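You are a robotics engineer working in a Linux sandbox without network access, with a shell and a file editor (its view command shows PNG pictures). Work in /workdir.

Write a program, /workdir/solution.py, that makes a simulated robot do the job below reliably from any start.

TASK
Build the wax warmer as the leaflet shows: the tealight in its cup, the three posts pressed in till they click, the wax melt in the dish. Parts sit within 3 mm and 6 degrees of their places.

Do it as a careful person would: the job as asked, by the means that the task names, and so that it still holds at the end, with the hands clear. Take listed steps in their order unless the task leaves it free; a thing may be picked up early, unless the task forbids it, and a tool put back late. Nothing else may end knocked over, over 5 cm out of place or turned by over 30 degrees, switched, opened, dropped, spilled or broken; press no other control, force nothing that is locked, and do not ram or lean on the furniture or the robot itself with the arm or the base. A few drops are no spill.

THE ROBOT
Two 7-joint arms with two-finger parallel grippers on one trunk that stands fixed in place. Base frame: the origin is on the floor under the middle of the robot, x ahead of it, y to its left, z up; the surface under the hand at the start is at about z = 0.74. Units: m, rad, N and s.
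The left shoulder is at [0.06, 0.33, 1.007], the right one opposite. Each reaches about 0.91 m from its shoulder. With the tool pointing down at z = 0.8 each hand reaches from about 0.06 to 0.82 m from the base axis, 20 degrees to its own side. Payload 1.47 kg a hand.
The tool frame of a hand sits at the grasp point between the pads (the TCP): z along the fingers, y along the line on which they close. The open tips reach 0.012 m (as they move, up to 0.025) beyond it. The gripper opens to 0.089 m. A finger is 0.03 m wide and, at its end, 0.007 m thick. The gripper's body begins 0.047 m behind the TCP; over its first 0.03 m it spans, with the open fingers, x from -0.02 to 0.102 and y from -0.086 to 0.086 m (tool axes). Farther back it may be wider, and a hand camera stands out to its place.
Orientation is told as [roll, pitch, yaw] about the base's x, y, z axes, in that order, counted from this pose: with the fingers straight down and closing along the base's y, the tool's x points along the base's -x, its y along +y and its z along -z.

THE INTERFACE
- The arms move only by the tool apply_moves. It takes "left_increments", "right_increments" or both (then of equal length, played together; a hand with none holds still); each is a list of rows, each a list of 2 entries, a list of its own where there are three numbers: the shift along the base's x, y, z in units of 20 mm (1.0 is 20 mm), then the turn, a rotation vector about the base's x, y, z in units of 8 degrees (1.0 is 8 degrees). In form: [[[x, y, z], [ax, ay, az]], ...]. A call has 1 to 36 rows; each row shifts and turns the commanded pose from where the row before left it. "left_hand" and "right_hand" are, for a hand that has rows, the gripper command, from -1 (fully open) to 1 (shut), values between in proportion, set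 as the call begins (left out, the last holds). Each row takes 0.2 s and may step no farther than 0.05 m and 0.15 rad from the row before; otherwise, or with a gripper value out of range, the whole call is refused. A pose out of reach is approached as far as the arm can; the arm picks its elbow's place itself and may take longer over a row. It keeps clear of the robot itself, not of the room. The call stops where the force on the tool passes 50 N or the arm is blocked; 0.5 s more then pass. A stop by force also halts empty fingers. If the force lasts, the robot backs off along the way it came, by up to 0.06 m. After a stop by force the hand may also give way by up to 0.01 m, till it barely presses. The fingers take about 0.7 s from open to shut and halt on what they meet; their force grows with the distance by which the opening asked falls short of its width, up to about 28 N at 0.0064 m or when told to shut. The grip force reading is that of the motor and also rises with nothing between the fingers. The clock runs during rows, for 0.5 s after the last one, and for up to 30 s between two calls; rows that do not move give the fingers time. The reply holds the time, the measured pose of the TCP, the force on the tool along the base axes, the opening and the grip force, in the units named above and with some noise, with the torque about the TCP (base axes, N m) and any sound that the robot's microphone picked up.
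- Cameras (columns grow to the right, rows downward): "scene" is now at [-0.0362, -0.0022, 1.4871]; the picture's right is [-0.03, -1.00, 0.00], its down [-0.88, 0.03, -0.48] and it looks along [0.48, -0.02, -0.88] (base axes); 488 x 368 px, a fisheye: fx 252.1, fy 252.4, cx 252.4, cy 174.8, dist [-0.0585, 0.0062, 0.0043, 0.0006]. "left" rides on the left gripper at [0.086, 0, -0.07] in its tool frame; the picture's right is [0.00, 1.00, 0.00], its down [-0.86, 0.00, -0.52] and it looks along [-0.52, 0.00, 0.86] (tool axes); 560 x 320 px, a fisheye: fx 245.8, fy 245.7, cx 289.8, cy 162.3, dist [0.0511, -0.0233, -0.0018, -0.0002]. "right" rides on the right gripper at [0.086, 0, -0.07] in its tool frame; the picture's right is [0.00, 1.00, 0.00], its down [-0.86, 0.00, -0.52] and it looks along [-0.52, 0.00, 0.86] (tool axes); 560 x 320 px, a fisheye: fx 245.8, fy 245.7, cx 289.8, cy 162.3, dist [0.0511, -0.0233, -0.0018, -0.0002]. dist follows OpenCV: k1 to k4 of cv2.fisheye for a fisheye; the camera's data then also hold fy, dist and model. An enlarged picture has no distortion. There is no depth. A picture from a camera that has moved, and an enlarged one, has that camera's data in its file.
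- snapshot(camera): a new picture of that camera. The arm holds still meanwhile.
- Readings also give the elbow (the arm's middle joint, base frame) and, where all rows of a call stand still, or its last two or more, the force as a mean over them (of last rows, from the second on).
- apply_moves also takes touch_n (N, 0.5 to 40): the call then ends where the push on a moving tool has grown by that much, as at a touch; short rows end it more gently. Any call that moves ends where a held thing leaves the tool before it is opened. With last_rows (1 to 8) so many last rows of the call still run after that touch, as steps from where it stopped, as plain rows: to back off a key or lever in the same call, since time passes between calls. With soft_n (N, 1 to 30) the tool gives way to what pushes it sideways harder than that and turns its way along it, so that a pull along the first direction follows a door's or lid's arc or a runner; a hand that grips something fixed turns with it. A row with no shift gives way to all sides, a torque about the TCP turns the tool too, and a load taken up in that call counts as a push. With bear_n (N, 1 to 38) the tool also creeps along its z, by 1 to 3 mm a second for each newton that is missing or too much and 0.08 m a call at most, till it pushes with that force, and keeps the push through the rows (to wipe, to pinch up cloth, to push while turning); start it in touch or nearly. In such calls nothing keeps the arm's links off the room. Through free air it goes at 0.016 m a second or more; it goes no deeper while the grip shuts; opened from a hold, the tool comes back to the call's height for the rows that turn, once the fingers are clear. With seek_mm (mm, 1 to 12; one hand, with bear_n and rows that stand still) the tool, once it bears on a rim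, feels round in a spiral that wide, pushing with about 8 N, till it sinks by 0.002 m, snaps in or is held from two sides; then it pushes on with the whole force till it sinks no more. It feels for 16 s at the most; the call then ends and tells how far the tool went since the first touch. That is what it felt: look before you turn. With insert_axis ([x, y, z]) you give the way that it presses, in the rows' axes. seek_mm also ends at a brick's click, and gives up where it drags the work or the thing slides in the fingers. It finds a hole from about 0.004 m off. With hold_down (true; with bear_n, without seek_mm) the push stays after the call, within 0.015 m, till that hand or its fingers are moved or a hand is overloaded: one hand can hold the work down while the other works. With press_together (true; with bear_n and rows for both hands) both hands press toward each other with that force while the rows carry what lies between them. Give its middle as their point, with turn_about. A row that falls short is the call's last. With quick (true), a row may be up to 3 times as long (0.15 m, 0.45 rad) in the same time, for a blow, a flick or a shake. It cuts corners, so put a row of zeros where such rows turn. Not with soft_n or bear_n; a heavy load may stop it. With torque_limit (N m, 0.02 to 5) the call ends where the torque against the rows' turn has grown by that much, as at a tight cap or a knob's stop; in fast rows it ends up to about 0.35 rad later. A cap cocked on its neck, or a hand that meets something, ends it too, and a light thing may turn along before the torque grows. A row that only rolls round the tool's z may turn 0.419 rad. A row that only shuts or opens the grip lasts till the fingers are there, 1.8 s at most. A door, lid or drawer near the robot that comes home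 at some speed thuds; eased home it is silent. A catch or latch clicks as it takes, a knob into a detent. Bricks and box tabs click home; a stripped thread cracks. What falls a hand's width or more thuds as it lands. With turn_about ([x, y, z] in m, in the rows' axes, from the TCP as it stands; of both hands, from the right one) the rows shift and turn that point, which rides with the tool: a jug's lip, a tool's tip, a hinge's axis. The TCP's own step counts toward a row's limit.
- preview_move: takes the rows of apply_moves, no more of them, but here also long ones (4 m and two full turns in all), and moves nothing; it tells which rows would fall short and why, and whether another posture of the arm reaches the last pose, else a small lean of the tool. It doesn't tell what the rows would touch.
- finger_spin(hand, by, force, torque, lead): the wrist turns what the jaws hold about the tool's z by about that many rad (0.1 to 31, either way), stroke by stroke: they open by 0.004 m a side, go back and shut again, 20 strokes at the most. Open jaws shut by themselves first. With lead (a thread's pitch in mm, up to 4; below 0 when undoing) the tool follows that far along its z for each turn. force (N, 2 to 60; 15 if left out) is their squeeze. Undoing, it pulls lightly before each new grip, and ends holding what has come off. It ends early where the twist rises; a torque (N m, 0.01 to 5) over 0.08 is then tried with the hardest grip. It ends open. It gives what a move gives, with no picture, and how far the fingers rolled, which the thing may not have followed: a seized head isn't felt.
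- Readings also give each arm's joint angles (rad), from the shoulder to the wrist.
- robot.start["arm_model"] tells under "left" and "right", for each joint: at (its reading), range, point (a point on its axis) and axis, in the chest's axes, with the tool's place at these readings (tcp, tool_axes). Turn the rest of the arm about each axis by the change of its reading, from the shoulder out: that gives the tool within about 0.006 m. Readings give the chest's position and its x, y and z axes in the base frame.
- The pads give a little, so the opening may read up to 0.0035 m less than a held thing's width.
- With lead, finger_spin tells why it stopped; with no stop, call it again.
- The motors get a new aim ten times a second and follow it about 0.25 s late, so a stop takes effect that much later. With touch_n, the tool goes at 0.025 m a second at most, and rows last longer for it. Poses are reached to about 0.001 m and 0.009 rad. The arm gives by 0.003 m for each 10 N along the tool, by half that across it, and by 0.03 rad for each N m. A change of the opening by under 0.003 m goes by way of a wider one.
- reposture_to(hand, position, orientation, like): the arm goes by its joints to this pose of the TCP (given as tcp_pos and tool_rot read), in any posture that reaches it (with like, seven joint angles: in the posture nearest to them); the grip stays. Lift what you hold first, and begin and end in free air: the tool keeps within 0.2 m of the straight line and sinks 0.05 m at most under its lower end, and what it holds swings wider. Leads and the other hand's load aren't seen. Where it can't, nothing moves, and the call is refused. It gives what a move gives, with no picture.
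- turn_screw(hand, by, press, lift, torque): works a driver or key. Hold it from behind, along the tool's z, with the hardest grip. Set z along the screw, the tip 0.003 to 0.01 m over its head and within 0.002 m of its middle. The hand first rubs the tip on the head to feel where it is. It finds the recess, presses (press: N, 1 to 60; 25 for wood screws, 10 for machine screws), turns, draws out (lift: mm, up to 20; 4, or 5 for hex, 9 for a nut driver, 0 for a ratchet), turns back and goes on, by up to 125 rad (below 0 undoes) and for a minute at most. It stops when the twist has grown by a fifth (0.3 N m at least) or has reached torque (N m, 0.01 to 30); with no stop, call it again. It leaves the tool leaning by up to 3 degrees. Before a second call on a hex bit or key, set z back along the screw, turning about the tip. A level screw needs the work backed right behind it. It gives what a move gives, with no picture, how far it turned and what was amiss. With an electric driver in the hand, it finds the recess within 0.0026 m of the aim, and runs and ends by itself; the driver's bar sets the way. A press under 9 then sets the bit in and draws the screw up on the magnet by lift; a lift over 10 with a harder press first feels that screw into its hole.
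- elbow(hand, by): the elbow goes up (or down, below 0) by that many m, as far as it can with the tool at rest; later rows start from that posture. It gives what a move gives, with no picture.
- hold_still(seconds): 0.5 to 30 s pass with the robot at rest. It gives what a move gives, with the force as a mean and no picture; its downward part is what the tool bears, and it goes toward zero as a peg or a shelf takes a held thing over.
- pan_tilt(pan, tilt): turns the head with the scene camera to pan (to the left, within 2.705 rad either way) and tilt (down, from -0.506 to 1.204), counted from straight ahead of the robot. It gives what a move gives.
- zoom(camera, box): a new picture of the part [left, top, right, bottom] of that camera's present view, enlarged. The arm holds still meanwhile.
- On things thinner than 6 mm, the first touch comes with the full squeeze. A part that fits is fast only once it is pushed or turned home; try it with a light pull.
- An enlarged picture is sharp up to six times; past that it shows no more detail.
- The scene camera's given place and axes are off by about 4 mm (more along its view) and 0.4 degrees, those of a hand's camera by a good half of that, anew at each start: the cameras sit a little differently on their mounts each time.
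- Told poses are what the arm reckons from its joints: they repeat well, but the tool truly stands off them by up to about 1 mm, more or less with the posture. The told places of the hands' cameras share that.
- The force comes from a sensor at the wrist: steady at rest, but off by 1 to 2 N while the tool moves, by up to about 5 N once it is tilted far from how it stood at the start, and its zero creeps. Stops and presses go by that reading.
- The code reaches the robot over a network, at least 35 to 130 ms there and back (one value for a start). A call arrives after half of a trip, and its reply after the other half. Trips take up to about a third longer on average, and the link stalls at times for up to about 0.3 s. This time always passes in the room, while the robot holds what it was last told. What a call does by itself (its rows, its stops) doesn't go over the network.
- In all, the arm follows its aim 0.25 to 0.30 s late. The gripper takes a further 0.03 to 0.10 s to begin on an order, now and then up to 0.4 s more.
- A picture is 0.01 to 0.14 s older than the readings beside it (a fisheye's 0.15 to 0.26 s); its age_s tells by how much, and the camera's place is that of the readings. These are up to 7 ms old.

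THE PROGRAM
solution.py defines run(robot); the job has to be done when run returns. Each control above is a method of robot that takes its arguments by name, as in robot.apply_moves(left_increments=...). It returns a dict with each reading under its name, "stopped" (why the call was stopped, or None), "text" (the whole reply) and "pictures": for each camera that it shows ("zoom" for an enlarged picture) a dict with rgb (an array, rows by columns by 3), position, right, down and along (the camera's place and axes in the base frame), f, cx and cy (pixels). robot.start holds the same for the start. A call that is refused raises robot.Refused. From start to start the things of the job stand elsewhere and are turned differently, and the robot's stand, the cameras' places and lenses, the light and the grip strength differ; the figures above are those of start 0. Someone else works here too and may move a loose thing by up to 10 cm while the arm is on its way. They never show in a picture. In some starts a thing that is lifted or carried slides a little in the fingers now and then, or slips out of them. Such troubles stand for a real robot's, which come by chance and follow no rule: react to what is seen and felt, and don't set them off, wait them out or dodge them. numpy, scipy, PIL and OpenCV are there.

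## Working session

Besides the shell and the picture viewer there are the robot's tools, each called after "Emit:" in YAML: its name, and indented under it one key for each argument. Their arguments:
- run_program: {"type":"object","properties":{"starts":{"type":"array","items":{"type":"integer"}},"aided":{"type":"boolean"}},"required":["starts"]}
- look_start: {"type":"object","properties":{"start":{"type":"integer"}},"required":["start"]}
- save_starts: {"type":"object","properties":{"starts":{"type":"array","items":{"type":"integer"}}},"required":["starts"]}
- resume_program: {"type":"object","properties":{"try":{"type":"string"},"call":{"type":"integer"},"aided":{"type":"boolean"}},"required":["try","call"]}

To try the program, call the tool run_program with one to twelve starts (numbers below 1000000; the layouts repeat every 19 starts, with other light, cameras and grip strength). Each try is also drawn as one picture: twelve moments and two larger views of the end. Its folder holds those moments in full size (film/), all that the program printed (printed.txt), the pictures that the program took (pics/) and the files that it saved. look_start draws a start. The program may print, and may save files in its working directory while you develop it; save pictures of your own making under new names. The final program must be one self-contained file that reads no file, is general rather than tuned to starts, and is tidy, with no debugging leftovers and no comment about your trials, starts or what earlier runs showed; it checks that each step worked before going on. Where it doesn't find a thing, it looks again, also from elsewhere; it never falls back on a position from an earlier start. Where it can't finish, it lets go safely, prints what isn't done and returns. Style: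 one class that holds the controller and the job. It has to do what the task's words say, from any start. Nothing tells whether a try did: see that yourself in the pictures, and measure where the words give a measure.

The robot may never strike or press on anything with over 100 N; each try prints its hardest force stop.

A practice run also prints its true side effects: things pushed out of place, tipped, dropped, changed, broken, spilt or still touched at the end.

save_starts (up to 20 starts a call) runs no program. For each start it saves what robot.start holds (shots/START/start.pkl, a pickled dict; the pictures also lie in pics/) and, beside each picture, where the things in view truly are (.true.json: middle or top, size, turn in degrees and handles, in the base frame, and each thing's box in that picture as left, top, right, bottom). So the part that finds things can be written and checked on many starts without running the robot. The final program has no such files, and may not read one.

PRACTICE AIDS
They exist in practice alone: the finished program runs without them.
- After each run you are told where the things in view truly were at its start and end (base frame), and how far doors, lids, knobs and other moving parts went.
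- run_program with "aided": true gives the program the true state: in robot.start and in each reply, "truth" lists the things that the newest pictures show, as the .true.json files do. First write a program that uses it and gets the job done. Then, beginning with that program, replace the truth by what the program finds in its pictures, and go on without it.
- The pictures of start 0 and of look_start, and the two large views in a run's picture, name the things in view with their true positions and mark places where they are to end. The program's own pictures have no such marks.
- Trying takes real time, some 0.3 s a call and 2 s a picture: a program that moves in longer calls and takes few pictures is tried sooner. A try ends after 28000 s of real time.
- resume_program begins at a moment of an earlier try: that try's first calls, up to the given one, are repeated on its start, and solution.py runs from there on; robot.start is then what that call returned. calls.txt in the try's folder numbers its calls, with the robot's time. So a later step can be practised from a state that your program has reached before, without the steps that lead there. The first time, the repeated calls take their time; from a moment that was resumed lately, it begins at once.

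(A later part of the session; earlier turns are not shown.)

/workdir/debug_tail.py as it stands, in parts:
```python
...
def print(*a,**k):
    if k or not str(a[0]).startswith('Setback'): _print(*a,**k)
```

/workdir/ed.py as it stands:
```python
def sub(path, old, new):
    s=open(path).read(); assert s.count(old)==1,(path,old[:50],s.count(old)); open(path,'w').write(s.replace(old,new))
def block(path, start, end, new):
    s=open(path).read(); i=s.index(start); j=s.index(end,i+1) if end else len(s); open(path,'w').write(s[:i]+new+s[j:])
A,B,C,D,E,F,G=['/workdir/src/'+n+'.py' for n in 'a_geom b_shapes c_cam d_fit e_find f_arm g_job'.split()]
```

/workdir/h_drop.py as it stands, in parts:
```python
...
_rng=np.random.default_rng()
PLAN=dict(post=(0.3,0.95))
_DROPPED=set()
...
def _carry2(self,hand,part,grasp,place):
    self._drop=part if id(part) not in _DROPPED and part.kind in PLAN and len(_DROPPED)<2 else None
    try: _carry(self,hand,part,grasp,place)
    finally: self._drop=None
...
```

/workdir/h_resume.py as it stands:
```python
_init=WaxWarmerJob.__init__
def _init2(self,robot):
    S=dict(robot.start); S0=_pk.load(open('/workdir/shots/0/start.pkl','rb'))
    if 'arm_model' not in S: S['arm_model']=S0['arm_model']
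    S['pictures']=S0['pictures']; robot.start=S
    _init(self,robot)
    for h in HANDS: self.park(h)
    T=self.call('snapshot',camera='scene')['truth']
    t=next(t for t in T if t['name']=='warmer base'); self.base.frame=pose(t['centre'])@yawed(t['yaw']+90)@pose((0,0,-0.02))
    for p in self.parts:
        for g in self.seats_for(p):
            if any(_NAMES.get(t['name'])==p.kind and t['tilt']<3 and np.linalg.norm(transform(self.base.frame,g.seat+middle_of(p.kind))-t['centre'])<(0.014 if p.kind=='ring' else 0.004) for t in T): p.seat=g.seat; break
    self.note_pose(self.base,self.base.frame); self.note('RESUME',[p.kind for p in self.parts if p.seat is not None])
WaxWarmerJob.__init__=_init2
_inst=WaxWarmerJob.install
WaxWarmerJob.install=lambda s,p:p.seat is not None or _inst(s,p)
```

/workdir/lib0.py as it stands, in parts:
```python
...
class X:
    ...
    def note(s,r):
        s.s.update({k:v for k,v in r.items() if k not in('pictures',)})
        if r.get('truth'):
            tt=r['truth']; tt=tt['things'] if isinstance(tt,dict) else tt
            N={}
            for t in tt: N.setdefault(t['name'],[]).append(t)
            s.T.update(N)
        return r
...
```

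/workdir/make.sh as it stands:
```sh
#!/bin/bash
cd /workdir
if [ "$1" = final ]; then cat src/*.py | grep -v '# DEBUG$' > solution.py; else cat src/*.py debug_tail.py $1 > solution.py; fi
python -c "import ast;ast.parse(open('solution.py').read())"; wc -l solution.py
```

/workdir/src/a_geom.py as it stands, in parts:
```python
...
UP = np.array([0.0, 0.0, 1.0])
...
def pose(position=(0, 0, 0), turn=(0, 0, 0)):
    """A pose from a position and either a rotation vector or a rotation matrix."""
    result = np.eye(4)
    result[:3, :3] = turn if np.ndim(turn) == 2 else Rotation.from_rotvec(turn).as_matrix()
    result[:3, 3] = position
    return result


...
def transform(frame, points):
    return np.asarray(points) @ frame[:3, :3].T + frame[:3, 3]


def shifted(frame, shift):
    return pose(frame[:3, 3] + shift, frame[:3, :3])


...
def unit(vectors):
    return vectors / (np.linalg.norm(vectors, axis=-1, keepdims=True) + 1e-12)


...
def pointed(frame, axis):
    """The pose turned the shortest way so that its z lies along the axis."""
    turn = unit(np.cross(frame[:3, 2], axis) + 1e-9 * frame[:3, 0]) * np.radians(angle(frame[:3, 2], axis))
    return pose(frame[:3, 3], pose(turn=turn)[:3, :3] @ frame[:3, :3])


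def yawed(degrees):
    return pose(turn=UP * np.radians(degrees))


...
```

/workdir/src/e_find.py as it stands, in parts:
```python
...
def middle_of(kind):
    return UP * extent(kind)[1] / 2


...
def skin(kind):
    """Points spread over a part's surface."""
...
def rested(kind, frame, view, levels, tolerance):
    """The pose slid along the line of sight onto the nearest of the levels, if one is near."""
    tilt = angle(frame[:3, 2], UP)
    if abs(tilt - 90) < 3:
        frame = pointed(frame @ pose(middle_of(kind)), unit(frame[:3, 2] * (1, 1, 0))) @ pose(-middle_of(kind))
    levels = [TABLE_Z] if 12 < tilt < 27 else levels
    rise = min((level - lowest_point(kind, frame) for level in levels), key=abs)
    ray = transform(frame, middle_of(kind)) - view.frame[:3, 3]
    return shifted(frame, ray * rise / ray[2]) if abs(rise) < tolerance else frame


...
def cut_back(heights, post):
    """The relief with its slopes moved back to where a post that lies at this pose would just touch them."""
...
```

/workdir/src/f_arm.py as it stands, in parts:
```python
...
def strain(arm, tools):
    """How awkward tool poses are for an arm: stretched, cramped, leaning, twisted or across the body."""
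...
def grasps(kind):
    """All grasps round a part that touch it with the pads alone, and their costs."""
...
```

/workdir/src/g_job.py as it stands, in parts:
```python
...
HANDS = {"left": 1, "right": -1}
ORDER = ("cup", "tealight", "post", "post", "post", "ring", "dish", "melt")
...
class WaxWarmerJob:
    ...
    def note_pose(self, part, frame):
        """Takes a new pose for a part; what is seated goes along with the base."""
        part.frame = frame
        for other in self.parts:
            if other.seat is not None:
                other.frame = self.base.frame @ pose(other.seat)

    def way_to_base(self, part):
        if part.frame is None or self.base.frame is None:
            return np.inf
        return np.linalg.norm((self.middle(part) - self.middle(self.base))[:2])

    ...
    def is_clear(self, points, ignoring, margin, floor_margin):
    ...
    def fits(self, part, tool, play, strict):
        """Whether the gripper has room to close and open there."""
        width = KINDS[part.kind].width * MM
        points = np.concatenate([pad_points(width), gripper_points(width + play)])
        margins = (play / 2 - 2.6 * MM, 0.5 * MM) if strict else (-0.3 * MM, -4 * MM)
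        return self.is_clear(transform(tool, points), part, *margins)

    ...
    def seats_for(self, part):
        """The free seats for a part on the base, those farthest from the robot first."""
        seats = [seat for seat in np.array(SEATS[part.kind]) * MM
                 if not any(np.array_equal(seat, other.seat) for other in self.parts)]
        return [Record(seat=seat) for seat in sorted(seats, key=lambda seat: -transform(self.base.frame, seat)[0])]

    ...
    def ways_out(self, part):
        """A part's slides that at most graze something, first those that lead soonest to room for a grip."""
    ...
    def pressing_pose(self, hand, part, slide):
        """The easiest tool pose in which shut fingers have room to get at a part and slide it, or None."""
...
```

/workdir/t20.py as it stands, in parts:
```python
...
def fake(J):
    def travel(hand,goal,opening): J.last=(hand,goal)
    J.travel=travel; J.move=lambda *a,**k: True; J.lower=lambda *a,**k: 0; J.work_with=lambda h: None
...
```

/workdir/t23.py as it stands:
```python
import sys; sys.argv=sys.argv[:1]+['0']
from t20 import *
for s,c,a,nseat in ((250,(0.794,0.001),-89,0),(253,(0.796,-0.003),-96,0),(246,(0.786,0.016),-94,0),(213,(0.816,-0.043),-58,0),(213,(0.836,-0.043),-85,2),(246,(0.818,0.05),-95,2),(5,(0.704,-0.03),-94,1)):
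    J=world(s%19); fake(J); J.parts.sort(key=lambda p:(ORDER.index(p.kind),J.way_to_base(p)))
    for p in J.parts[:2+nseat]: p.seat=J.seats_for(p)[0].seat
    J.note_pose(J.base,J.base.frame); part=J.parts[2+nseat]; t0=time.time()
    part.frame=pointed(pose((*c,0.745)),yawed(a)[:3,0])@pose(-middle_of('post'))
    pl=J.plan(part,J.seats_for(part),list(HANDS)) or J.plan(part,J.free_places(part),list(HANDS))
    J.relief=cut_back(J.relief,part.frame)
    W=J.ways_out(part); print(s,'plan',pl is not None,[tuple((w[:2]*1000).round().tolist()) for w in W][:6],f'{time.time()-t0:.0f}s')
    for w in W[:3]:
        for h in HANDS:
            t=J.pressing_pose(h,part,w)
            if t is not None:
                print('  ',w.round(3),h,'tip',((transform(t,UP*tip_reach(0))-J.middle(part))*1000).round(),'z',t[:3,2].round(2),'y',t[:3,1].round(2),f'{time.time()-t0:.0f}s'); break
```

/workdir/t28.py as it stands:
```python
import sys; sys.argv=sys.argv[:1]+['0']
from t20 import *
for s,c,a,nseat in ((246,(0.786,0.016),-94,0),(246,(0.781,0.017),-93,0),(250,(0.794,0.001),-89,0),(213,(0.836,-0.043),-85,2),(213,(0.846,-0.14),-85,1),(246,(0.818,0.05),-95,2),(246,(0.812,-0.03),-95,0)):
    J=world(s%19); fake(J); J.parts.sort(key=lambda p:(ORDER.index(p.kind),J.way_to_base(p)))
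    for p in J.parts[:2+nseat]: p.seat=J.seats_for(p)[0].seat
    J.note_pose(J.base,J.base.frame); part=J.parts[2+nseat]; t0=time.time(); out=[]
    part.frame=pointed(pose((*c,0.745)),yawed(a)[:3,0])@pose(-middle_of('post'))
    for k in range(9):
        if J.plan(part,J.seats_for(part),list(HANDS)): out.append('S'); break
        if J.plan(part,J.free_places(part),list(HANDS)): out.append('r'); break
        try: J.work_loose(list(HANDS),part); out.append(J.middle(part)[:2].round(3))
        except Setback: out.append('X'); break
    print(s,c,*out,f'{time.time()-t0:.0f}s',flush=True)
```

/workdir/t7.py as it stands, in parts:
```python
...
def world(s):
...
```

```bash
cd /workdir && cat > t29.py <<'E'
import sys; sys.argv=sys.argv[:1]+['0']
from t20 import *
for s,c,a,nseat in ((246,(0.786,0.016),-94,0),(213,(0.796,-0.046),-85,2)):
    J=world(s%19); fake(J); J.parts.sort(key=lambda p:(ORDER.index(p.kind),J.way_to_base(p)))
    for p in J.parts[:2+nseat]: p.seat=J.seats_for(p)[0].seat
    J.note_pose(J.base,J.base.frame); part=J.parts[2+nseat]
    part.frame=pointed(pose((*c,0.745)),yawed(a)[:3,0])@pose(-middle_of('post')); J.relief=cut_back(J.relief,part.frame)
    for dx in np.arange(0.04,-0.121,-0.01):
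        row=''
        for dy in np.arange(0.16,-0.2,-0.01):
            f=shifted(part.frame,(dx,dy,0)); picks=f@grasps('post')[0]; picks=picks[np.isfinite([strain(a,picks) for a in J.arms.values()]).any(axis=0)]
            ch='#' if not J.is_clear(transform(f,skin('post'))+0.003*UP,part,0,0) else 'G' if any(J.fits(part,p,0.011,True) for p in picks) else 'g' if any(J.fits(part,p,0.011,False) for p in picks) else '.'
            row+='O' if abs(dx)+abs(dy)<1e-6 else ch
        print(f'{c[0]+dx:.3f}',row)
    print([(tuple((w[:2]*1000).round().tolist()),any(J.pressing_pose(h,part,w) is not None for h in HANDS)) for w in J.ways_out(part)])
E
python t29.py
```

```text
0.826 ##################################..
0.816 ###########.#####################...
0.806 ###########..............#######gggg
0.796 ###########................ggggggggg
0.786 ###########.....O........gggggg#####
0.776 ###########...#############gggg#####
0.766 ###########gg################gg#####
0.756 ###########g##################g#####
0.746 ####################################
0.736 ####################################
0.726 ####################################
0.716 ####################################
0.706 ####################################
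0.696 ####################################
0.686 ####################################
0.676 ####################################
0.666 ############g#######################
[((-11.0, -38.0), True), ((-6.0, -19.0), True), ((-3.0, -40.0), True), ((-1.0, -20.0), True), ((-3.0, 20.0), True), ((-6.0, 40.0), True), ((-5.0, -70.0), True), ((3.0, -20.0), True), ((1.0, 20.0), True), ((-7.0, -100.0), False), ((6.0, -40.0), True), ((6.0, 19.0), True), ((3.0, 40.0), True), ((11.0, 38.0), True), ((20.0, -1.0), True)]
0.836 ....################................
0.826 ....................................
0.816 ....................................
0.806 .....................############...
0.796 ................O.################..
0.786 ###############..##################.
0.776 ###############.####################
0.766 ###############.####################
0.756 ####################################
0.746 ####################################
0.736 ####################################
0.726 ####################################
0.716 ###############g####################
0.706 ###############g####################
0.696 ###############gg###################
0.686 ###############ggg##################
0.676 ###############ggggg########..gg####
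[((-20.0, -2.0), True), ((-12.0, 38.0), True), ((-6.0, 70.0), True), ((-6.0, 19.0), True), ((-3.0, 40.0), True), ((-9.0, 100.0), True), ((-2.0, 20.0), True), ((2.0, 20.0), True), ((5.0, 40.0), True), ((-2.0, -20.0), True), ((2.0, -20.0), True), ((6.0, -19.0), True), ((3.0, -40.0), True), ((20.0, 2.0), True), ((12.0, -38.0), True), ((6.0, -70.0), True), ((9.0, -100.0), False)]
```

```bash
cd /workdir && python - <<'E'
from ed import *
sub(E,'''    if abs(tilt - 90) < 3:
        frame = pointed(frame @ pose(middle_of(kind)), unit(frame[:3, 2] * (1, 1, 0))) @ pose(-middle_of(kind))
''','''    if abs(tilt - 90) < 30 and kind != "ring":  # rolled so that one of its grasps comes from straight above
        angles = np.degrees(np.arctan2(frame[1, 2], frame[0, 2])), 90 if abs(tilt - 90) < 3 else tilt
        turn = Rotation.from_euler("ZY", angles, degrees=True).as_matrix()
        frame = pose(transform(frame, middle_of(kind)), turn) @ pose(-middle_of(kind))
''')
for f in ('t28.py','t29.py','t23.py'):
    s=open(f).read(); s=s.replace("pointed(pose((*c,0.745)),yawed(a)[:3,0])","pose((*c,0.745))@yawed(a)@pose(turn=(0,np.pi/2,0))"); open(f,'w').write(s)
E
python t29.py > o1 & cd /workdir; python t28.py > o2; wait; cat o1 o2
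```

```text
0.826 ##################################..
0.816 ###########.#####################...
0.806 ###########..............#######....
0.796 ###########..................GGGG...
0.786 ###########.....O.......gGGGGGGG####
0.776 ###########....############GGGG#####
0.766 ###########G.################GG#####
0.756 ###########G##################G#####
0.746 ####################################
0.736 ####################################
0.726 ####################################
0.716 ####################################
0.706 ####################################
0.696 ####################################
0.686 ####################################
0.676 ####################################
0.666 ############G#######################
[((-7.0, -100.0), False), ((-5.0, -70.0), True), ((-11.0, -38.0), True), ((-3.0, -40.0), True), ((6.0, -40.0), True), ((3.0, -20.0), True), ((-6.0, -19.0), True), ((-1.0, -20.0), True), ((-6.0, 40.0), True), ((11.0, 38.0), True), ((-3.0, 20.0), True), ((1.0, 20.0), True), ((6.0, 19.0), True), ((3.0, 40.0), True), ((20.0, -1.0), True)]
0.836 ....################................
0.826 ....................................
0.816 ....................................
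0.806 .....................############...
0.796 ................O..###############..
0.786 ###############..##################.
0.776 ###############..###################
0.766 ###############G####################
0.756 ###############G####################
0.746 ####################################
0.736 ####################################
0.726 ####################################
0.716 ###############G####################
0.706 ###############G####################
0.696 ###############GG###################
0.686 ###############GGG##################
0.676 ###############GGGGG########.gGG####
[((-20.0, -2.0), True), ((-12.0, 38.0), True), ((-6.0, 70.0), True), ((-6.0, 19.0), True), ((-3.0, 40.0), True), ((-9.0, 100.0), True), ((-2.0, 20.0), True), ((2.0, 20.0), True), ((5.0, 40.0), True), ((-2.0, -20.0), True), ((2.0, -20.0), True), ((6.0, -19.0), True), ((3.0, -40.0), True), ((20.0, 2.0), True), ((12.0, -38.0), True), ((6.0, -70.0), True), ((9.0, -100.0), False)]
246 (0.786, 0.016) [ 0.781 -0.054] [ 0.776 -0.124] S 18s
246 (0.781, 0.017) [ 0.777 -0.053] [ 0.774 -0.123] S 14s
250 (0.794, 0.001) [0.754 0.   ] r 5s
213 (0.836, -0.043) [ 0.796 -0.046] [ 0.776 -0.048] [ 0.816 -0.045] [ 0.81  -0.026] [ 0.77  -0.029] [ 0.79  -0.027] [ 0.784 -0.008] [0.781 0.032] [0.783 0.012] 23s
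213 (0.846, -0.14) X 14s
246 (0.818, 0.05) [0.778 0.053] [0.758 0.055] r 5s
246 (0.812, -0.03) [ 0.8   -0.068] [ 0.794 -0.138] S 9s
```

```bash
cd /workdir && cat >> h_resume.py <<'E'
TRIES=5
_ready=WaxWarmerJob.get_ready
def _ready2(self):
    _ready(self)
    P=[p for p in self.parts if p.kind=='post']
    self.holders=sorted([f for f in self.holders if f[2,2]>0.99 and np.linalg.norm((f-self.base.frame)[:2,3])>0.15],key=lambda f:f[1,3])
    self.holders.append(shifted(self.holders[0],(0,-0.06,0)))
    loose=next(p for p in P if not any(p.frame is f for f in self.holders)); loose.frame=self.base.frame@pose((0,0,0.1))
    self.parts.sort(key=lambda p:(ORDER.index(p.kind),p is not loose))
WaxWarmerJob.get_ready=_ready2
WaxWarmerJob.install=lambda s,p:p.seat is not None or (s.note('RESULT',_inst(s,p)) and False)
E
./make.sh h_resume.py
```

```text
1734 solution.py
```

Emit:
resume_program:
  try: "039_start250"
  call: 98
  aided: true

```text
start 250: the program ran to its end; ended at 420 s after 89 calls; force stops 0; side effects: none; picture: runs/040_start250/film.png
truly, at the start (base frame, m): warmer base middle [0.621, 0.005, 0.76], turned -98.0 degrees; amber candle cup middle [0.464, -0.068, 0.747], turned -118.0 degrees; white tealight middle [0.603, -0.116, 0.752], turned -108.0 degrees; three-armed ring middle [0.517, 0.185, 0.752], turned 32.0 degrees; melt dish middle [0.704, -0.319, 0.761], turned -57.0 degrees; flower wax melt middle [0.684, -0.233, 0.758], turned -168.0 degrees; brass post middle [0.687, 0.265, 0.794], turned 90.0 degrees; brass post middle [0.687, 0.205, 0.794], turned 90.0 degrees; brass post middle [0.687, 0.145, 0.794], turned 90.0 degrees; dish board middle [0.64, -0.246, 0.744], turned -92.0 degrees; post board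 middle [0.625, 0.205, 0.754], turned -90.0 degrees
truly, at the end (base frame, m): warmer base middle [0.621, 0.005, 0.76], turned -98.0 degrees; amber candle cup middle [0.621, 0.005, 0.773], turned -111.0 degrees; white tealight middle [0.621, 0.005, 0.782], turned -70.0 degrees; three-armed ring middle [0.517, 0.185, 0.752], turned 32.0 degrees; melt dish middle [0.704, -0.319, 0.761], turned -57.0 degrees; flower wax melt middle [0.684, -0.233, 0.758], turned -168.0 degrees; brass post middle [0.687, 0.265, 0.794], turned 90.0 degrees; brass post middle [0.687, 0.205, 0.794], turned 90.0 degrees; brass post middle [0.665, -0.002, 0.812], turned -159.0 degrees; teal t-shirt middle [0.623, 0.534, 0.79], its own corners (two of the hem, then the upper outer ends) [[0.722, 0.491, 0.746], [0.69, 0.51, 0.745], [0.72, 0.574, 0.775], [0.72, 0.559, 0.748]], the middle of its top edge [0.564, 0.556, 0.822], 12% lying open; washing basket middle [0.62, 0.54, 0.782], turned -90.0 degrees; folded teal t-shirt middle [0.679, -0.579, 0.769], turned -89.0 degrees; dish board middle [0.64, -0.246, 0.744], turned -92.0 degrees; folded teal t-shirt middle [0.696, -0.574, 0.749], turned -91.0 degrees; post board middle [0.625, 0.205, 0.754], turned -90.0 degrees
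Not done: a post isn't in place; a post isn't in place; a ring isn't in place; a dish isn't in place; a melt isn't in place
```

```bash
cd /workdir && cut -c1-200 $(ls -dt runs/*/ | head -1)log.txt
```

```text
93s c4 RESUME ['cup', 'tealight']
95s c6 calibrate left 0.9
96s c8 calibrate right 0.92
102s c13 spot base 0.56 | err [-3.4  4.3  0.3] tilt 0.2 0 yaw -0.2
106s c15 inspect left base 0.6 | err [ 0.3 -1.2  2. ] tilt 0.3 0 yaw -0.5 v001
106s c15 final | err [-0.3 -0.8  0.5] tilt 0.3 0 yaw -0.5
119s c21 spot post 0.59 | err [-0.9 -1.3 -0.3] tilt 4.1 0
120s c21 spot post 0.61 | err [-0.  -1.1 -0.4] tilt 0.9 0
124s c21 spot post 0.52 | err [-2.4  0.1  0. ] tilt 90.0 90
125s c21 spot ring 0.63 | err [ 1.  -1.8 -1.3] tilt 14.6 17 yaw -0.9
126s c21 spot dish 0.64 | err [-2.4  2.   1. ] tilt 3.1 0
126s c21 spot melt 0.79 | err [-0.9  0.4  0.5] tilt 1.9 0 yaw 2.0
136s c23 inspect left post 0.33 | err [-141.6   11.5   65.8] tilt 24.9 90 v002
148s c25 second left post 0.27 | err [-151.     4.6   26. ] tilt 90.0 90 v003
164s c31 spot post 0.54 | err [-3.5  0.   0. ] tilt 90.0 90
170s c33 inspect left post 0.31 | err [-0.5  1.3  3.9] tilt 90.6 90 v004
185s c37 second right post 0.55 | err [-0.4  0.3 -0.2] tilt 90.1 90 v005
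185s c37 final | err [-0.5  0.2  0. ] tilt 90.0 90
200s c41 press [-0.04  -0.001  0.   ] lean 45 y [ 0.707 -0.707  0.   ] tip [ 0.004 -0.005  0.015] dz 0.7 [1.1, -0.8, 2.5]
205s c43 stroke | err [5.5 0.2 0. ] tilt 90.0 90
210s c48 press [-0.04  -0.001  0.   ] lean 45 y [ 0.707 -0.707  0.   ] tip [ 0.004 -0.005  0.015] dz 0.7 [1.1, -0.8, 2.6]
215s c50 stroke | err [15.5  0.2  0. ] tilt 90.0 90
221s c55 press [-0.04  -0.001  0.   ] lean 45 y [ 0.707 -0.707  0.   ] tip [ 0.004 -0.005  0.015] dz -8.4 [1.5, -0.9, 2.7]
227s c57 stroke | err [48.5 -3.8  0. ] tilt 90.0 90
235s c61 inspect left post 0.34 | err [-0.4 -0.9 -1.4] tilt 90.5 90 v006
248s c63 second left post 0.59 | err [-1.1 -0.   0.1] tilt 90.0 90 v007
248s c63 final | err [-1.1 -0.1  0. ] tilt 90.0 90
248s c63 plan right True 1 14.5 lean 45 45 cost 5.0
259s c67 check 0.62 | err [-1.1  0.1 -0.5] tilt 90.4 90 v008
263s c69 grip 0.0096 28.1 [-0.2 -0.   0.7] [1.4, -1.0, 1.2]
271s c74 base 0.54 | err [-0.6 -0.1  0.1] tilt 0.0 0 yaw -0.4 v009
275s c77 sidebase 0.5 [ 2.8  1.1 -1. ]
280s c77 held 0.63 1.13 0,0,0 [-0.5  0.2 -0.4] | err [-0.8 -0.1  0.3] tilt 0.8 0 v010
280s c77 side | err [-0.8 -0.1  0.3] tilt 0.8 0 v011
288s c79 heard snap
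288s c79 down post gap 0 short -0.7 snap [1.8, -1.3, 1.0]
296s c85 base 0.59 | err [-0.5 -1.1  2.4] tilt 0.1 0 yaw -0.6 v012
297s c86 seated 0.72 [ 0.2  0.1 -0.3] 0.4 | err [-0.4 -0.6  1.8] tilt 0.4 0 v013
297s c86 RESULT True
300s c89 VERDICT FAIL cu 0.0,-0,0 te 0.0,0,0 ri 196.9,-97,17 di 334.5,-98,0 me 246.2,-109,0 po 224.2,-18,0 po 166.6,-18,0 po 0.6,0,0 t 419.4
```

```bash
cd /workdir && python - <<'E'
s=open('h_drop.py').read()
s=s.replace(" and len(_DROPPED)<2","").replace("PLAN=dict(post=(0.3,0.95))","PLAN=dict(post=(0.3,1.0))\nSTOP='ring'")
s+='''class _Cap(BaseException): pass
_inst=WaxWarmerJob.install; _call3=WaxWarmerJob.call; _LIM=[1e9]
def _c3(self,control,**k):
    if _N[1]>_LIM[0]: _LIM[0]=1e9; raise _Cap
    return _call3(self,control,**k)
def _inst2(self,part):
    if part.kind==STOP: self.note('HARNESS OK'); return False
    _LIM[0]=_N[1]+170
    try: return _inst(self,part)
    except _Cap: self.note('CAPPED'); return False
    finally: _LIM[0]=1e9
WaxWarmerJob.install=_inst2; WaxWarmerJob.call=_c3
'''
open('h_drop.py','w').write(s)
E
./make.sh h_drop.py
```

```text
1743 solution.py
```

Emit:
run_program:
  starts: [254,255,256,257,258,259,260,261,262,265]
  aided: true

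```text
start 254: the program ran to its end; ended at 661 s after 305 calls; force stops 0; side effects: none; picture: runs/041_start254/film.png
truly, at the start (base frame, m): warmer base middle [0.572, 0.077, 0.76], turned -97.0 degrees; amber candle cup middle [0.557, -0.094, 0.756], turned -76.0 degrees; white tealight middle [0.528, -0.224, 0.761], turned 46.0 degrees; three-armed ring middle [0.385, 0.19, 0.745], turned 77.0 degrees; melt dish middle [0.396, -0.051, 0.752], turned 149.0 degrees; flower wax melt middle [0.439, -0.132, 0.749], turned 44.0 degrees; brass post middle [0.637, 0.365, 0.794], turned 90.0 degrees; brass post middle [0.637, 0.305, 0.794], turned 90.0 degrees; brass post middle [0.637, 0.245, 0.794], turned 90.0 degrees; post board middle [0.575, 0.305, 0.754], turned -90.0 degrees; dish board middle [0.575, -0.135, 0.744], turned -90.0 degrees; teal t-shirt middle [0.573, 0.634, 0.79], its own corners (two of the hem, then the upper outer ends) [[0.672, 0.591, 0.746], [0.64, 0.61, 0.745], [0.67, 0.674, 0.775], [0.67, 0.659, 0.748]], the middle of its top edge [0.514, 0.656, 0.822], 12% lying open; washing basket middle [0.57, 0.64, 0.782], turned -90.0 degrees
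truly, at the end (base frame, m): warmer base middle [0.571, 0.077, 0.76], turned -97.0 degrees; amber candle cup middle [0.571, 0.077, 0.773], turned -66.0 degrees; white tealight middle [0.571, 0.077, 0.782], turned 68.0 degrees; three-armed ring middle [0.385, 0.19, 0.745], turned 77.0 degrees; melt dish middle [0.396, -0.051, 0.752], turned 149.0 degrees; flower wax melt middle [0.439, -0.132, 0.749], turned 44.0 degrees; brass post middle [0.545, 0.042, 0.812], turned 137.0 degrees; brass post middle [0.554, 0.118, 0.812], turned 172.0 degrees; brass post middle [0.615, 0.072, 0.812], turned -66.0 degrees; folded teal t-shirt middle [0.629, -0.479, 0.769], turned -89.0 degrees; folded teal t-shirt middle [0.646, -0.474, 0.749], turned -91.0 degrees; post board middle [0.575, 0.305, 0.754], turned -90.0 degrees; teal t-shirt middle [0.573, 0.634, 0.79], its own corners (two of the hem, then the upper outer ends) [[0.672, 0.591, 0.746], [0.64, 0.61, 0.745], [0.67, 0.674, 0.775], [0.67, 0.659, 0.748]], the middle of its top edge [0.514, 0.656, 0.822], 12% lying open; washing basket middle [0.57, 0.64, 0.782], turned -90.0 degrees; dish board middle [0.575, -0.135, 0.744], turned -90.0 degrees
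Not done: a ring isn't in place; a dish isn't in place; a melt isn't in place

start 255: the program ran to its end; ended at 525 s after 252 calls; force stops 0; side effects: none; picture: runs/041_start255/film.png
truly, at the start (base frame, m): warmer base middle [0.461, 0.006, 0.76], turned -10.0 degrees; amber candle cup middle [0.643, -0.287, 0.756], turned -172.0 degrees; white tealight middle [0.557, -0.354, 0.761], turned -125.0 degrees; three-armed ring middle [0.499, 0.219, 0.75], turned 62.0 degrees; melt dish middle [0.727, -0.337, 0.761], turned -46.0 degrees; flower wax melt middle [0.67, -0.09, 0.749], turned -131.0 degrees; brass post middle [0.687, 0.265, 0.794], turned 90.0 degrees; brass post middle [0.687, 0.205, 0.794], turned 90.0 degrees; brass post middle [0.687, 0.145, 0.794], turned 90.0 degrees; post board middle [0.625, 0.205, 0.754], turned -90.0 degrees; dish board middle [0.626, -0.279, 0.744], turned -88.0 degrees
truly, at the end (base frame, m): warmer base middle [0.461, 0.005, 0.76], turned -10.0 degrees; amber candle cup middle [0.46, 0.005, 0.773], turned -136.0 degrees; white tealight middle [0.46, 0.004, 0.782], turned -88.0 degrees; three-armed ring middle [0.499, 0.219, 0.75], turned 62.0 degrees; melt dish middle [0.727, -0.337, 0.761], turned -46.0 degrees; flower wax melt middle [0.67, -0.09, 0.749], turned -131.0 degrees; brass post middle [0.419, -0.01, 0.812], turned -55.0 degrees; brass post middle [0.468, 0.049, 0.812], turned 16.0 degrees; brass post middle [0.494, -0.023, 0.812], turned 73.0 degrees; teal t-shirt middle [0.623, 0.534, 0.79], its own corners (two of the hem, then the upper outer ends) [[0.722, 0.491, 0.746], [0.69, 0.51, 0.745], [0.72, 0.574, 0.775], [0.72, 0.559, 0.748]], the middle of its top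 edge [0.564, 0.556, 0.822], 12% lying open; washing basket middle [0.62, 0.54, 0.782], turned -90.0 degrees; dish board middle [0.626, -0.279, 0.744], turned -88.0 degrees; folded teal t-shirt middle [0.679, -0.579, 0.769], turned -89.0 degrees; folded teal t-shirt middle [0.696, -0.574, 0.749], turned -91.0 degrees; post board middle [0.625, 0.205, 0.754], turned -90.0 degrees
Not done: a ring isn't in place; a dish isn't in place; a melt isn't in place

start 256: the program ran to its end; ended at 899 s after 248 calls; force stops 0; side effects: none; picture: runs/041_start256/film.png
truly, at the start (base frame, m): warmer base middle [0.656, -0.048, 0.76], turned -106.0 degrees; amber candle cup middle [0.732, -0.296, 0.756], turned -178.0 degrees; white tealight middle [0.739, -0.378, 0.759], turned -54.0 degrees; three-armed ring middle [0.508, 0.102, 0.75], turned -108.0 degrees; melt dish middle [0.527, -0.161, 0.752], turned -107.0 degrees; flower wax melt middle [0.468, -0.372, 0.749], turned 40.0 degrees; brass post middle [0.687, 0.215, 0.794], turned 90.0 degrees; brass post middle [0.687, 0.155, 0.794], turned 90.0 degrees; brass post middle [0.687, 0.095, 0.794], turned 90.0 degrees; post board middle [0.625, 0.155, 0.754], turned -90.0 degrees; dish board middle [0.628, -0.29, 0.744], turned -89.0 degrees; teal t-shirt middle [0.623, 0.484, 0.79], its own corners (two of the hem, then the upper outer ends) [[0.722, 0.441, 0.746], [0.69, 0.46, 0.745], [0.72, 0.524, 0.775], [0.72, 0.509, 0.748]], the middle of its top edge [0.565, 0.506, 0.822], 12% lying open
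truly, at the end (base frame, m): warmer base middle [0.656, -0.048, 0.76], turned -106.0 degrees; amber candle cup middle [0.656, -0.048, 0.773], turned -164.0 degrees; white tealight middle [0.655, -0.048, 0.782], turned 4.0 degrees; three-armed ring middle [0.508, 0.102, 0.75], turned -108.0 degrees; melt dish middle [0.527, -0.161, 0.752], turned -107.0 degrees; flower wax melt middle [0.468, -0.372, 0.749], turned 40.0 degrees; brass post middle [0.687, 0.215, 0.794], turned 90.0 degrees; brass post middle [0.687, 0.155, 0.794], turned 90.0 degrees; brass post middle [0.699, -0.072, 0.817], turned -166.0 degrees; teal t-shirt middle [0.623, 0.484, 0.79], its own corners (two of the hem, then the upper outer ends) [[0.722, 0.441, 0.746], [0.69, 0.46, 0.745], [0.72, 0.524, 0.775], [0.72, 0.509, 0.748]], the middle of its top edge [0.565, 0.506, 0.822], 12% lying open; washing basket middle [0.62, 0.49, 0.782], turned -90.0 degrees; dish board middle [0.628, -0.29, 0.744], turned -89.0 degrees; folded teal t-shirt middle [0.679, -0.629, 0.769], turned -89.0 degrees; folded teal t-shirt middle [0.696, -0.624, 0.749], turned -91.0 degrees; post board middle [0.625, 0.155, 0.754], turned -90.0 degrees
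Not done: a post isn't in place; a post isn't in place; a post isn't in place; a ring isn't in place; a dish isn't in place; a melt isn't in place

start 257: the program ran to its end; ended at 883 s after 390 calls; force stops 0; side effects: none; picture: runs/041_start257/film.png
truly, at the start (base frame, m): warmer base middle [0.702, -0.071, 0.76], turned -17.0 degrees; amber candle cup middle [0.523, -0.046, 0.747], turned -129.0 degrees; white tealight middle [0.629, -0.302, 0.761], turned 71.0 degrees; three-armed ring middle [0.593, 0.167, 0.754], turned 178.0 degrees; melt dish middle [0.761, -0.362, 0.761], turned -80.0 degrees; flower wax melt middle [0.673, -0.417, 0.749], turned -88.0 degrees; brass post middle [0.737, 0.215, 0.794], turned 90.0 degrees; brass post middle [0.737, 0.155, 0.794], turned 90.0 degrees; brass post middle [0.737, 0.095, 0.794], turned 90.0 degrees; dish board middle [0.675, -0.285, 0.744], turned -90.0 degrees; post board middle [0.675, 0.155, 0.754], turned -90.0 degrees; folded teal t-shirt middle [0.729, -0.629, 0.769], turned -89.0 degrees
truly, at the end (base frame, m): warmer base middle [0.702, -0.071, 0.76], turned -17.0 degrees; amber candle cup middle [0.702, -0.07, 0.773], turned -120.0 degrees; white tealight middle [0.702, -0.071, 0.782], turned 100.0 degrees; three-armed ring middle [0.593, 0.167, 0.754], turned 178.0 degrees; melt dish middle [0.761, -0.362, 0.761], turned -80.0 degrees; flower wax melt middle [0.673, -0.417, 0.749], turned -88.0 degrees; brass post middle [0.659, -0.08, 0.812], turned 57.0 degrees; brass post middle [0.715, -0.029, 0.812], turned -107.0 degrees; brass post middle [0.731, -0.103, 0.812], turned 179.0 degrees; teal t-shirt middle [0.673, 0.484, 0.79], its own corners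 (two of the hem, then the upper outer ends) [[0.772, 0.441, 0.746], [0.74, 0.46, 0.745], [0.77, 0.524, 0.775], [0.77, 0.509, 0.748]], the middle of its top edge [0.615, 0.506, 0.822], 12% lying open; washing basket middle [0.67, 0.49, 0.782], turned -90.0 degrees; dish board middle [0.675, -0.285, 0.744], turned -90.0 degrees; folded teal t-shirt middle [0.729, -0.629, 0.769], turned -89.0 degrees
Not done: a ring isn't in place; a dish isn't in place; a melt isn't in place

start 258: the program ran to its end; ended at 429 s after 225 calls; force stops 0; side effects: none; picture: runs/041_start258/film.png
truly, at the start (base frame, m): warmer base middle [0.615, -0.03, 0.76], turned -85.0 degrees; amber candle cup middle [0.729, -0.114, 0.747], turned 13.0 degrees; white tealight middle [0.641, -0.169, 0.761], turned -31.0 degrees; three-armed ring middle [0.485, -0.057, 0.745], turned -94.0 degrees; melt dish middle [0.667, -0.242, 0.761], turned 10.0 degrees; flower wax melt middle [0.591, -0.367, 0.749], turned -20.0 degrees; brass post middle [0.687, 0.265, 0.794], turned 90.0 degrees; brass post middle [0.687, 0.205, 0.794], turned 90.0 degrees; brass post middle [0.687, 0.145, 0.794], turned 90.0 degrees; teal t-shirt middle [0.623, 0.534, 0.79], its own corners (two of the hem, then the upper outer ends) [[0.722, 0.491, 0.746], [0.69, 0.51, 0.745], [0.72, 0.574, 0.775], [0.72, 0.559, 0.748]], the middle of its top edge [0.564, 0.556, 0.822], 12% lying open; washing basket middle [0.62, 0.54, 0.782], turned -90.0 degrees; dish board middle [0.625, -0.235, 0.744], turned -90.0 degrees
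truly, at the end (base frame, m): warmer base middle [0.615, -0.03, 0.76], turned -85.0 degrees; amber candle cup middle [0.615, -0.03, 0.773], turned 33.0 degrees; white tealight middle [0.616, -0.029, 0.782], turned -12.0 degrees; three-armed ring middle [0.485, -0.057, 0.745], turned -94.0 degrees; melt dish middle [0.667, -0.242, 0.761], turned 10.0 degrees; flower wax melt middle [0.591, -0.367, 0.749], turned -20.0 degrees; brass post middle [0.59, 0.006, 0.812], turned 86.0 degrees; brass post middle [0.596, -0.07, 0.812], turned 63.0 degrees; brass post middle [0.659, -0.026, 0.812], turned 65.0 degrees; teal t-shirt middle [0.623, 0.534, 0.79], its own corners (two of the hem, then the upper outer ends) [[0.722, 0.491, 0.746], [0.69, 0.51, 0.745], [0.72, 0.574, 0.775], [0.72, 0.559, 0.748]], the middle of its top edge [0.564, 0.556, 0.822], 12% lying open; washing basket middle [0.62, 0.54, 0.782], turned -90.0 degrees; folded teal t-shirt middle [0.679, -0.579, 0.769], turned -89.0 degrees; dish board middle [0.625, -0.235, 0.744], turned -90.0 degrees; folded teal t-shirt middle [0.696, -0.574, 0.749], turned -91.0 degrees; post board middle [0.625, 0.205, 0.754], turned -90.0 degrees
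Not done: a ring isn't in place; a dish isn't in place; a melt isn't in place

start 259: the program ran to its end; ended at 662 s after 294 calls; force stops 0; side effects: none; picture: runs/041_start259/film.png
truly, at the start (base frame, m): warmer base middle [0.581, -0.082, 0.76], turned -88.0 degrees; amber candle cup middle [0.55, -0.236, 0.755], turned -34.0 degrees; white tealight middle [0.63, -0.461, 0.752], turned 118.0 degrees; three-armed ring middle [0.404, -0.071, 0.745], turned 31.0 degrees; melt dish middle [0.504, -0.321, 0.761], turned -6.0 degrees; flower wax melt middle [0.388, -0.216, 0.749], turned -96.0 degrees; brass post middle [0.637, 0.165, 0.794], turned 90.0 degrees; brass post middle [0.637, 0.105, 0.794], turned 90.0 degrees; brass post middle [0.637, 0.045, 0.794], turned 90.0 degrees; dish board middle [0.575, -0.335, 0.744], turned -90.0 degrees; post board middle [0.575, 0.105, 0.754], turned -90.0 degrees; wax warmer leaflet middle [0.827, -0.054, 0.873], turned -90.0 degrees
truly, at the end (base frame, m): warmer base middle [0.581, -0.082, 0.76], turned -88.0 degrees; amber candle cup middle [0.582, -0.082, 0.773], turned -94.0 degrees; white tealight middle [0.583, -0.082, 0.782], turned -136.0 degrees; three-armed ring middle [0.403, -0.071, 0.745], turned 31.0 degrees; melt dish middle [0.504, -0.321, 0.761], turned -6.0 degrees; flower wax melt middle [0.388, -0.216, 0.749], turned -96.0 degrees; brass post middle [0.558, -0.044, 0.812], turned -57.0 degrees; brass post middle [0.561, -0.121, 0.812], turned 9.0 degrees; brass post middle [0.625, -0.08, 0.812], turned 70.0 degrees; teal t-shirt middle [0.573, 0.434, 0.79], its own corners (two of the hem, then the upper outer ends) [[0.672, 0.391, 0.746], [0.64,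 0.41, 0.745], [0.67, 0.474, 0.775], [0.67, 0.459, 0.748]], the middle of its top edge [0.515, 0.456, 0.822], 12% lying open; washing basket middle [0.57, 0.44, 0.782], turned -90.0 degrees; dish board middle [0.575, -0.335, 0.744], turned -90.0 degrees; folded teal t-shirt middle [0.629, -0.679, 0.769], turned -89.0 degrees; folded teal t-shirt middle [0.646, -0.674, 0.749], turned -91.0 degrees
Not done: a ring isn't in place; a dish isn't in place; a melt isn't in place

start 260: the program ran to its end; ended at 600 s after 288 calls; force stops 0; side effects: none; picture: runs/041_start260/film.png
truly, at the start (base frame, m): warmer base middle [0.587, 0.001, 0.76], turned 172.0 degrees; amber candle cup middle [0.368, -0.327, 0.747], turned 73.0 degrees; white tealight middle [0.536, -0.246, 0.761], turned 56.0 degrees; three-armed ring middle [0.382, 0.122, 0.745], turned -31.0 degrees; melt dish middle [0.615, -0.142, 0.761], turned 22.0 degrees; flower wax melt middle [0.461, -0.205, 0.754], turned 58.0 degrees; brass post middle [0.637, 0.265, 0.794], turned 90.0 degrees; brass post middle [0.637, 0.205, 0.794], turned 90.0 degrees; brass post middle [0.637, 0.145, 0.794], turned 90.0 degrees; teal t-shirt middle [0.573, 0.534, 0.79], its own corners (two of the hem, then the upper outer ends) [[0.672, 0.491, 0.746], [0.64, 0.51, 0.745], [0.67, 0.574, 0.775], [0.67, 0.559, 0.748]], the middle of its top edge [0.514, 0.556, 0.822], 12% lying open; washing basket middle [0.57, 0.54, 0.782], turned -90.0 degrees; dish board middle [0.575, -0.235, 0.744], turned -90.0 degrees
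truly, at the end (base frame, m): warmer base middle [0.587, 0.001, 0.76], turned 171.0 degrees; amber candle cup middle [0.588, 0.002, 0.773], turned 50.0 degrees; white tealight middle [0.588, 0.003, 0.782], turned 76.0 degrees; three-armed ring middle [0.382, 0.122, 0.745], turned -31.0 degrees; melt dish middle [0.614, -0.143, 0.761], turned 25.0 degrees; flower wax melt middle [0.461, -0.205, 0.754], turned 58.0 degrees; brass post middle [0.553, 0.029, 0.812], turned 68.0 degrees; brass post middle [0.581, -0.042, 0.812], turned 111.0 degrees; brass post middle [0.628, 0.017, 0.812], turned 86.0 degrees; teal t-shirt middle [0.573, 0.534, 0.79], its own corners (two of the hem, then the upper outer ends) [[0.672, 0.491, 0.746], [0.64, 0.51, 0.745], [0.67, 0.574, 0.775], [0.67, 0.559, 0.748]], the middle of its top edge [0.514, 0.556, 0.822], 12% lying open; washing basket middle [0.57, 0.54, 0.782], turned -90.0 degrees; folded teal t-shirt middle [0.629, -0.579, 0.769], turned -89.0 degrees; folded teal t-shirt middle [0.646, -0.574, 0.749], turned -91.0 degrees; dish board middle [0.575, -0.235, 0.744], turned -90.0 degrees; post board middle [0.575, 0.205, 0.754], turned -90.0 degrees
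Not done: a ring isn't in place; a dish isn't in place; a melt isn't in place

start 261: the program ran to its end; ended at 648 s after 321 calls; force stops 0; side effects: none; picture: runs/041_start261/film.png
truly, at the start (base frame, m): warmer base middle [0.471, -0.079, 0.76], turned -177.0 degrees; amber candle cup middle [0.629, -0.28, 0.756], turned -28.0 degrees; white tealight middle [0.527, -0.26, 0.761], turned 17.0 degrees; three-armed ring middle [0.393, 0.155, 0.748], turned 18.0 degrees; melt dish middle [0.39, -0.362, 0.752], turned 93.0 degrees; flower wax melt middle [0.583, -0.143, 0.749], turned -47.0 degrees; brass post middle [0.576, 0.214, 0.794], turned 101.0 degrees; brass post middle [0.587, 0.155, 0.794], turned 101.0 degrees; brass post middle [0.598, 0.096, 0.794], turned 101.0 degrees; dish board middle [0.579, -0.289, 0.744], turned -88.0 degrees; post board middle [0.526, 0.144, 0.754], turned -79.0 degrees; folded teal t-shirt middle [0.629, -0.629, 0.769], turned -89.0 degrees; folded teal t-shirt middle [0.646, -0.624, 0.749], turned -91.0 degrees; wax warmer leaflet middle [0.81, 0.07, 0.873], turned -105.0 degrees
truly, at the end (base frame, m): warmer base middle [0.471, -0.079, 0.76], turned -177.0 degrees; amber candle cup middle [0.472, -0.079, 0.773], turned -11.0 degrees; white tealight middle [0.472, -0.079, 0.782], turned 36.0 degrees; three-armed ring middle [0.393, 0.155, 0.748], turned 17.0 degrees; melt dish middle [0.39, -0.362, 0.752], turned 93.0 degrees; flower wax melt middle [0.583, -0.143, 0.749], turned -47.0 degrees; brass post middle [0.464, 0.317, 0.745], turned -93.0 degrees; brass post middle [0.474, -0.123, 0.812], turned 33.0 degrees; brass post middle [0.508, -0.055, 0.812], turned 111.0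 degrees; teal t-shirt middle [0.581, 0.504, 0.789], its own corners (two of the hem, then the upper outer ends) [[0.68, 0.457, 0.746], [0.648, 0.477, 0.745], [0.68, 0.543, 0.776], [0.679, 0.526, 0.747]], the middle of its top edge [0.52, 0.528, 0.82], 13% lying open; washing basket middle [0.578, 0.51, 0.782], turned -92.0 degrees; dish board middle [0.579, -0.289, 0.744], turned -88.0 degrees; folded teal t-shirt middle [0.629, -0.629, 0.769], turned -89.0 degrees; folded teal t-shirt middle [0.646, -0.624, 0.749], turned -91.0 degrees; post board middle [0.526, 0.144, 0.754], turned -79.0 degrees
Not done: a post isn't in place; a ring isn't in place; a dish isn't in place; a melt isn't in place

start 262: the program ran to its end; ended at 509 s after 265 calls; force stops 0; side effects: none; picture: runs/041_start262/film.png
truly, at the start (base frame, m): warmer base middle [0.598, 0.041, 0.76], turned -103.0 degrees; amber candle cup middle [0.478, -0.204, 0.756], turned -9.0 degrees; white tealight middle [0.474, 0.005, 0.752], turned 172.0 degrees; three-armed ring middle [0.513, 0.339, 0.754], turned -89.0 degrees; melt dish middle [0.666, -0.237, 0.761], turned -103.0 degrees; flower wax melt middle [0.559, -0.185, 0.758], turned -122.0 degrees; brass post middle [0.637, 0.315, 0.794], turned 90.0 degrees; brass post middle [0.637, 0.255, 0.794], turned 90.0 degrees; brass post middle [0.637, 0.195, 0.794], turned 90.0 degrees; post board middle [0.575, 0.255, 0.754], turned -90.0 degrees; dish board middle [0.575, -0.185, 0.744], turned -90.0 degrees
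truly, at the end (base frame, m): warmer base middle [0.582, 0.071, 0.76], turned -143.0 degrees; amber candle cup middle [0.581, 0.071, 0.773], turned -36.0 degrees; white tealight middle [0.581, 0.071, 0.782], turned 146.0 degrees; three-armed ring middle [0.513, 0.339, 0.754], turned -89.0 degrees; melt dish middle [0.666, -0.237, 0.761], turned -103.0 degrees; flower wax melt middle [0.559, -0.185, 0.758], turned -122.0 degrees; brass post middle [0.538, 0.066, 0.812], turned 142.0 degrees; brass post middle [0.599, 0.111, 0.812], turned 30.0 degrees; brass post middle [0.608, 0.035, 0.812], turned 167.0 degrees; teal t-shirt middle [0.573, 0.584, 0.79], its own corners (two of the hem, then the upper outer ends) [[0.673, 0.541, 0.746], [0.64, 0.559, 0.745], [0.67, 0.624, 0.775], [0.67, 0.609, 0.748]], the middle of its top edge [0.515, 0.606, 0.822], 12% lying open; folded teal t-shirt middle [0.629, -0.529, 0.769], turned -89.0 degrees; washing basket middle [0.57, 0.59, 0.782], turned -90.0 degrees; folded teal t-shirt middle [0.646, -0.524, 0.749], turned -91.0 degrees; post board middle [0.575, 0.255, 0.754], turned -90.0 degrees; dish board middle [0.575, -0.185, 0.744], turned -90.0 degrees
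Not done: a ring isn't in place; a dish isn't in place; a melt isn't in place

start 265: the program ran to its end; ended at 1122 s after 251 calls; force stops 0; side effects: none; picture: runs/041_start265/film.png
truly, at the start (base frame, m): warmer base middle [0.714, -0.028, 0.76], turned 100.0 degrees; amber candle cup middle [0.566, -0.202, 0.755], turned -105.0 degrees; white tealight middle [0.728, -0.333, 0.761], turned 53.0 degrees; three-armed ring middle [0.565, 0.016, 0.745], turned 121.0 degrees; melt dish middle [0.526, -0.337, 0.752], turned -75.0 degrees; flower wax melt middle [0.679, -0.188, 0.758], turned -170.0 degrees; brass post middle [0.737, 0.265, 0.794], turned 90.0 degrees; brass post middle [0.737, 0.205, 0.794], turned 90.0 degrees; brass post middle [0.737, 0.145, 0.794], turned 90.0 degrees; dish board middle [0.667, -0.257, 0.744], turned -96.0 degrees; post board middle [0.675, 0.205, 0.754], turned -90.0 degrees
truly, at the end (base frame, m): warmer base middle [0.714, -0.028, 0.76], turned 100.0 degrees; amber candle cup middle [0.713, -0.027, 0.773], turned -36.0 degrees; white tealight middle [0.713, -0.028, 0.782], turned 83.0 degrees; three-armed ring middle [0.565, 0.016, 0.745], turned 121.0 degrees; melt dish middle [0.526, -0.337, 0.752], turned -75.0 degrees; flower wax melt middle [0.679, -0.188, 0.758], turned -170.0 degrees; brass post middle [0.737, 0.265, 0.794], turned 90.0 degrees; brass post middle [0.737, 0.205, 0.794], turned 90.0 degrees; brass post middle [0.741, -0.045, 0.773], turned -35.0 degrees; teal t-shirt middle [0.673, 0.534, 0.79], its own corners (two of the hem, then the upper outer ends) [[0.772, 0.491, 0.746], [0.74, 0.51, 0.745], [0.77, 0.574, 0.775], [0.77, 0.559, 0.748]], the middle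 of its top edge [0.614, 0.556, 0.822], 12% lying open; washing basket middle [0.67, 0.54, 0.782], turned -90.0 degrees; dish board middle [0.667, -0.257, 0.744], turned -96.0 degrees; folded teal t-shirt middle [0.729, -0.579, 0.769], turned -89.0 degrees; folded teal t-shirt middle [0.746, -0.574, 0.749], turned -91.0 degrees; post board middle [0.675, 0.205, 0.754], turned -90.0 degrees
Not done: a post isn't in place; a post isn't in place; a post isn't in place; a ring isn't in place; a dish isn't in place; a melt isn't in place
```

```bash
cd /workdir && for d in runs/041_*; do echo == $d; grep -E 'DROP|SETBACK|CAPPED|HARNESS|CRASH' $d/log.txt | grep -v -E 'SETBACK drop|in its seat' | cut -d' ' -f2- | cut -c1-90; done
```

```text
== runs/041_start254
c95 DROP post 9 11 [(array([97., 55.,  4.]), 90)]
c205 DROP post 10 11 [(array([-17., 120.,  12.]), 81)]
c261 DROP post 17 23 [(array([69., 97.,  4.]), 90)]
c302 HARNESS OK
== runs/041_start255
c94 DROP post 6 15 [(array([121.,  30.,   4.]), 90)]
c146 DROP post 10 15 [(array([47., 59., 25.]), 63)]
c206 DROP post 19 24 [(array([-97.,  96.,   4.]), 90)]
c249 HARNESS OK
== runs/041_start256
c92 DROP post 6 9 [(array([41., 17., 32.]), 86)]
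c183 SETBACK the post is nowhere to be seen
c215 SETBACK the post has moved
c245 CAPPED
== runs/041_start257
c30 SETBACK the cup has moved
c106 DROP post 4 11 [(array([-12., 105.,   7.]), 90)]
c163 SETBACK the post doesn't go in
c213 DROP post 5 11 [(array([ 10., 115.,  13.]), 100)]
c263 SETBACK the post can't be put in as it is held
c274 SETBACK the fingers can't get at the post
c345 DROP post 9 16 [(array([-46.,  92.,   7.]), 90)]
c387 HARNESS OK
== runs/041_start258
c93 DROP post 9 11 [(array([45.,  6., 73.]), 3)]
c127 DROP post 12 17 []
c189 DROP post 9 16 [(array([-8., 72., 26.]), 61)]
c222 HARNESS OK
== runs/041_start259
c93 DROP post 5 8 []
c150 DROP post 11 15 [(array([12., 86., 24.]), 106)]
c221 DROP post 7 13 [(array([-11.,  74.,  10.]), 98)]
c291 HARNESS OK
== runs/041_start260
c95 DROP post 6 8 []
c156 DROP post 14 15 [(array([ 43., -82.,   6.]), 94)]
c196 SETBACK the left hand fell short
c227 DROP post 9 13 [(array([-24.,  68.,  25.]), 62)]
c244 SETBACK the post has moved
c285 HARNESS OK
== runs/041_start261
c91 DROP post 3 10 []
c142 DROP post 14 21 []
c200 DROP post 9 17 [(array([ 9., 84.,  6.]), 90)]
c258 SETBACK the fingers met something beside the post
c273 SETBACK the fingers met something beside the post
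c288 SETBACK the fingers met something beside the post
c303 SETBACK the fingers met something beside the post
c318 SETBACK the fingers met something beside the post
== runs/041_start262
c94 DROP post 7 11 [(array([56., 43., 27.]), 59)]
c151 DROP post 6 10 []
c207 DROP post 13 21 []
c221 SETBACK the fingers met something beside the post
c223 SETBACK the base isn't where it was
c262 HARNESS OK
== runs/041_start265
c96 DROP post 8 11 [(array([ 28., -17.,  33.]), 87)]
c149 SETBACK the post is nowhere to be seen
c200 SETBACK the post is nowhere to be seen
c217 SETBACK the post has moved
c248 CAPPED
```

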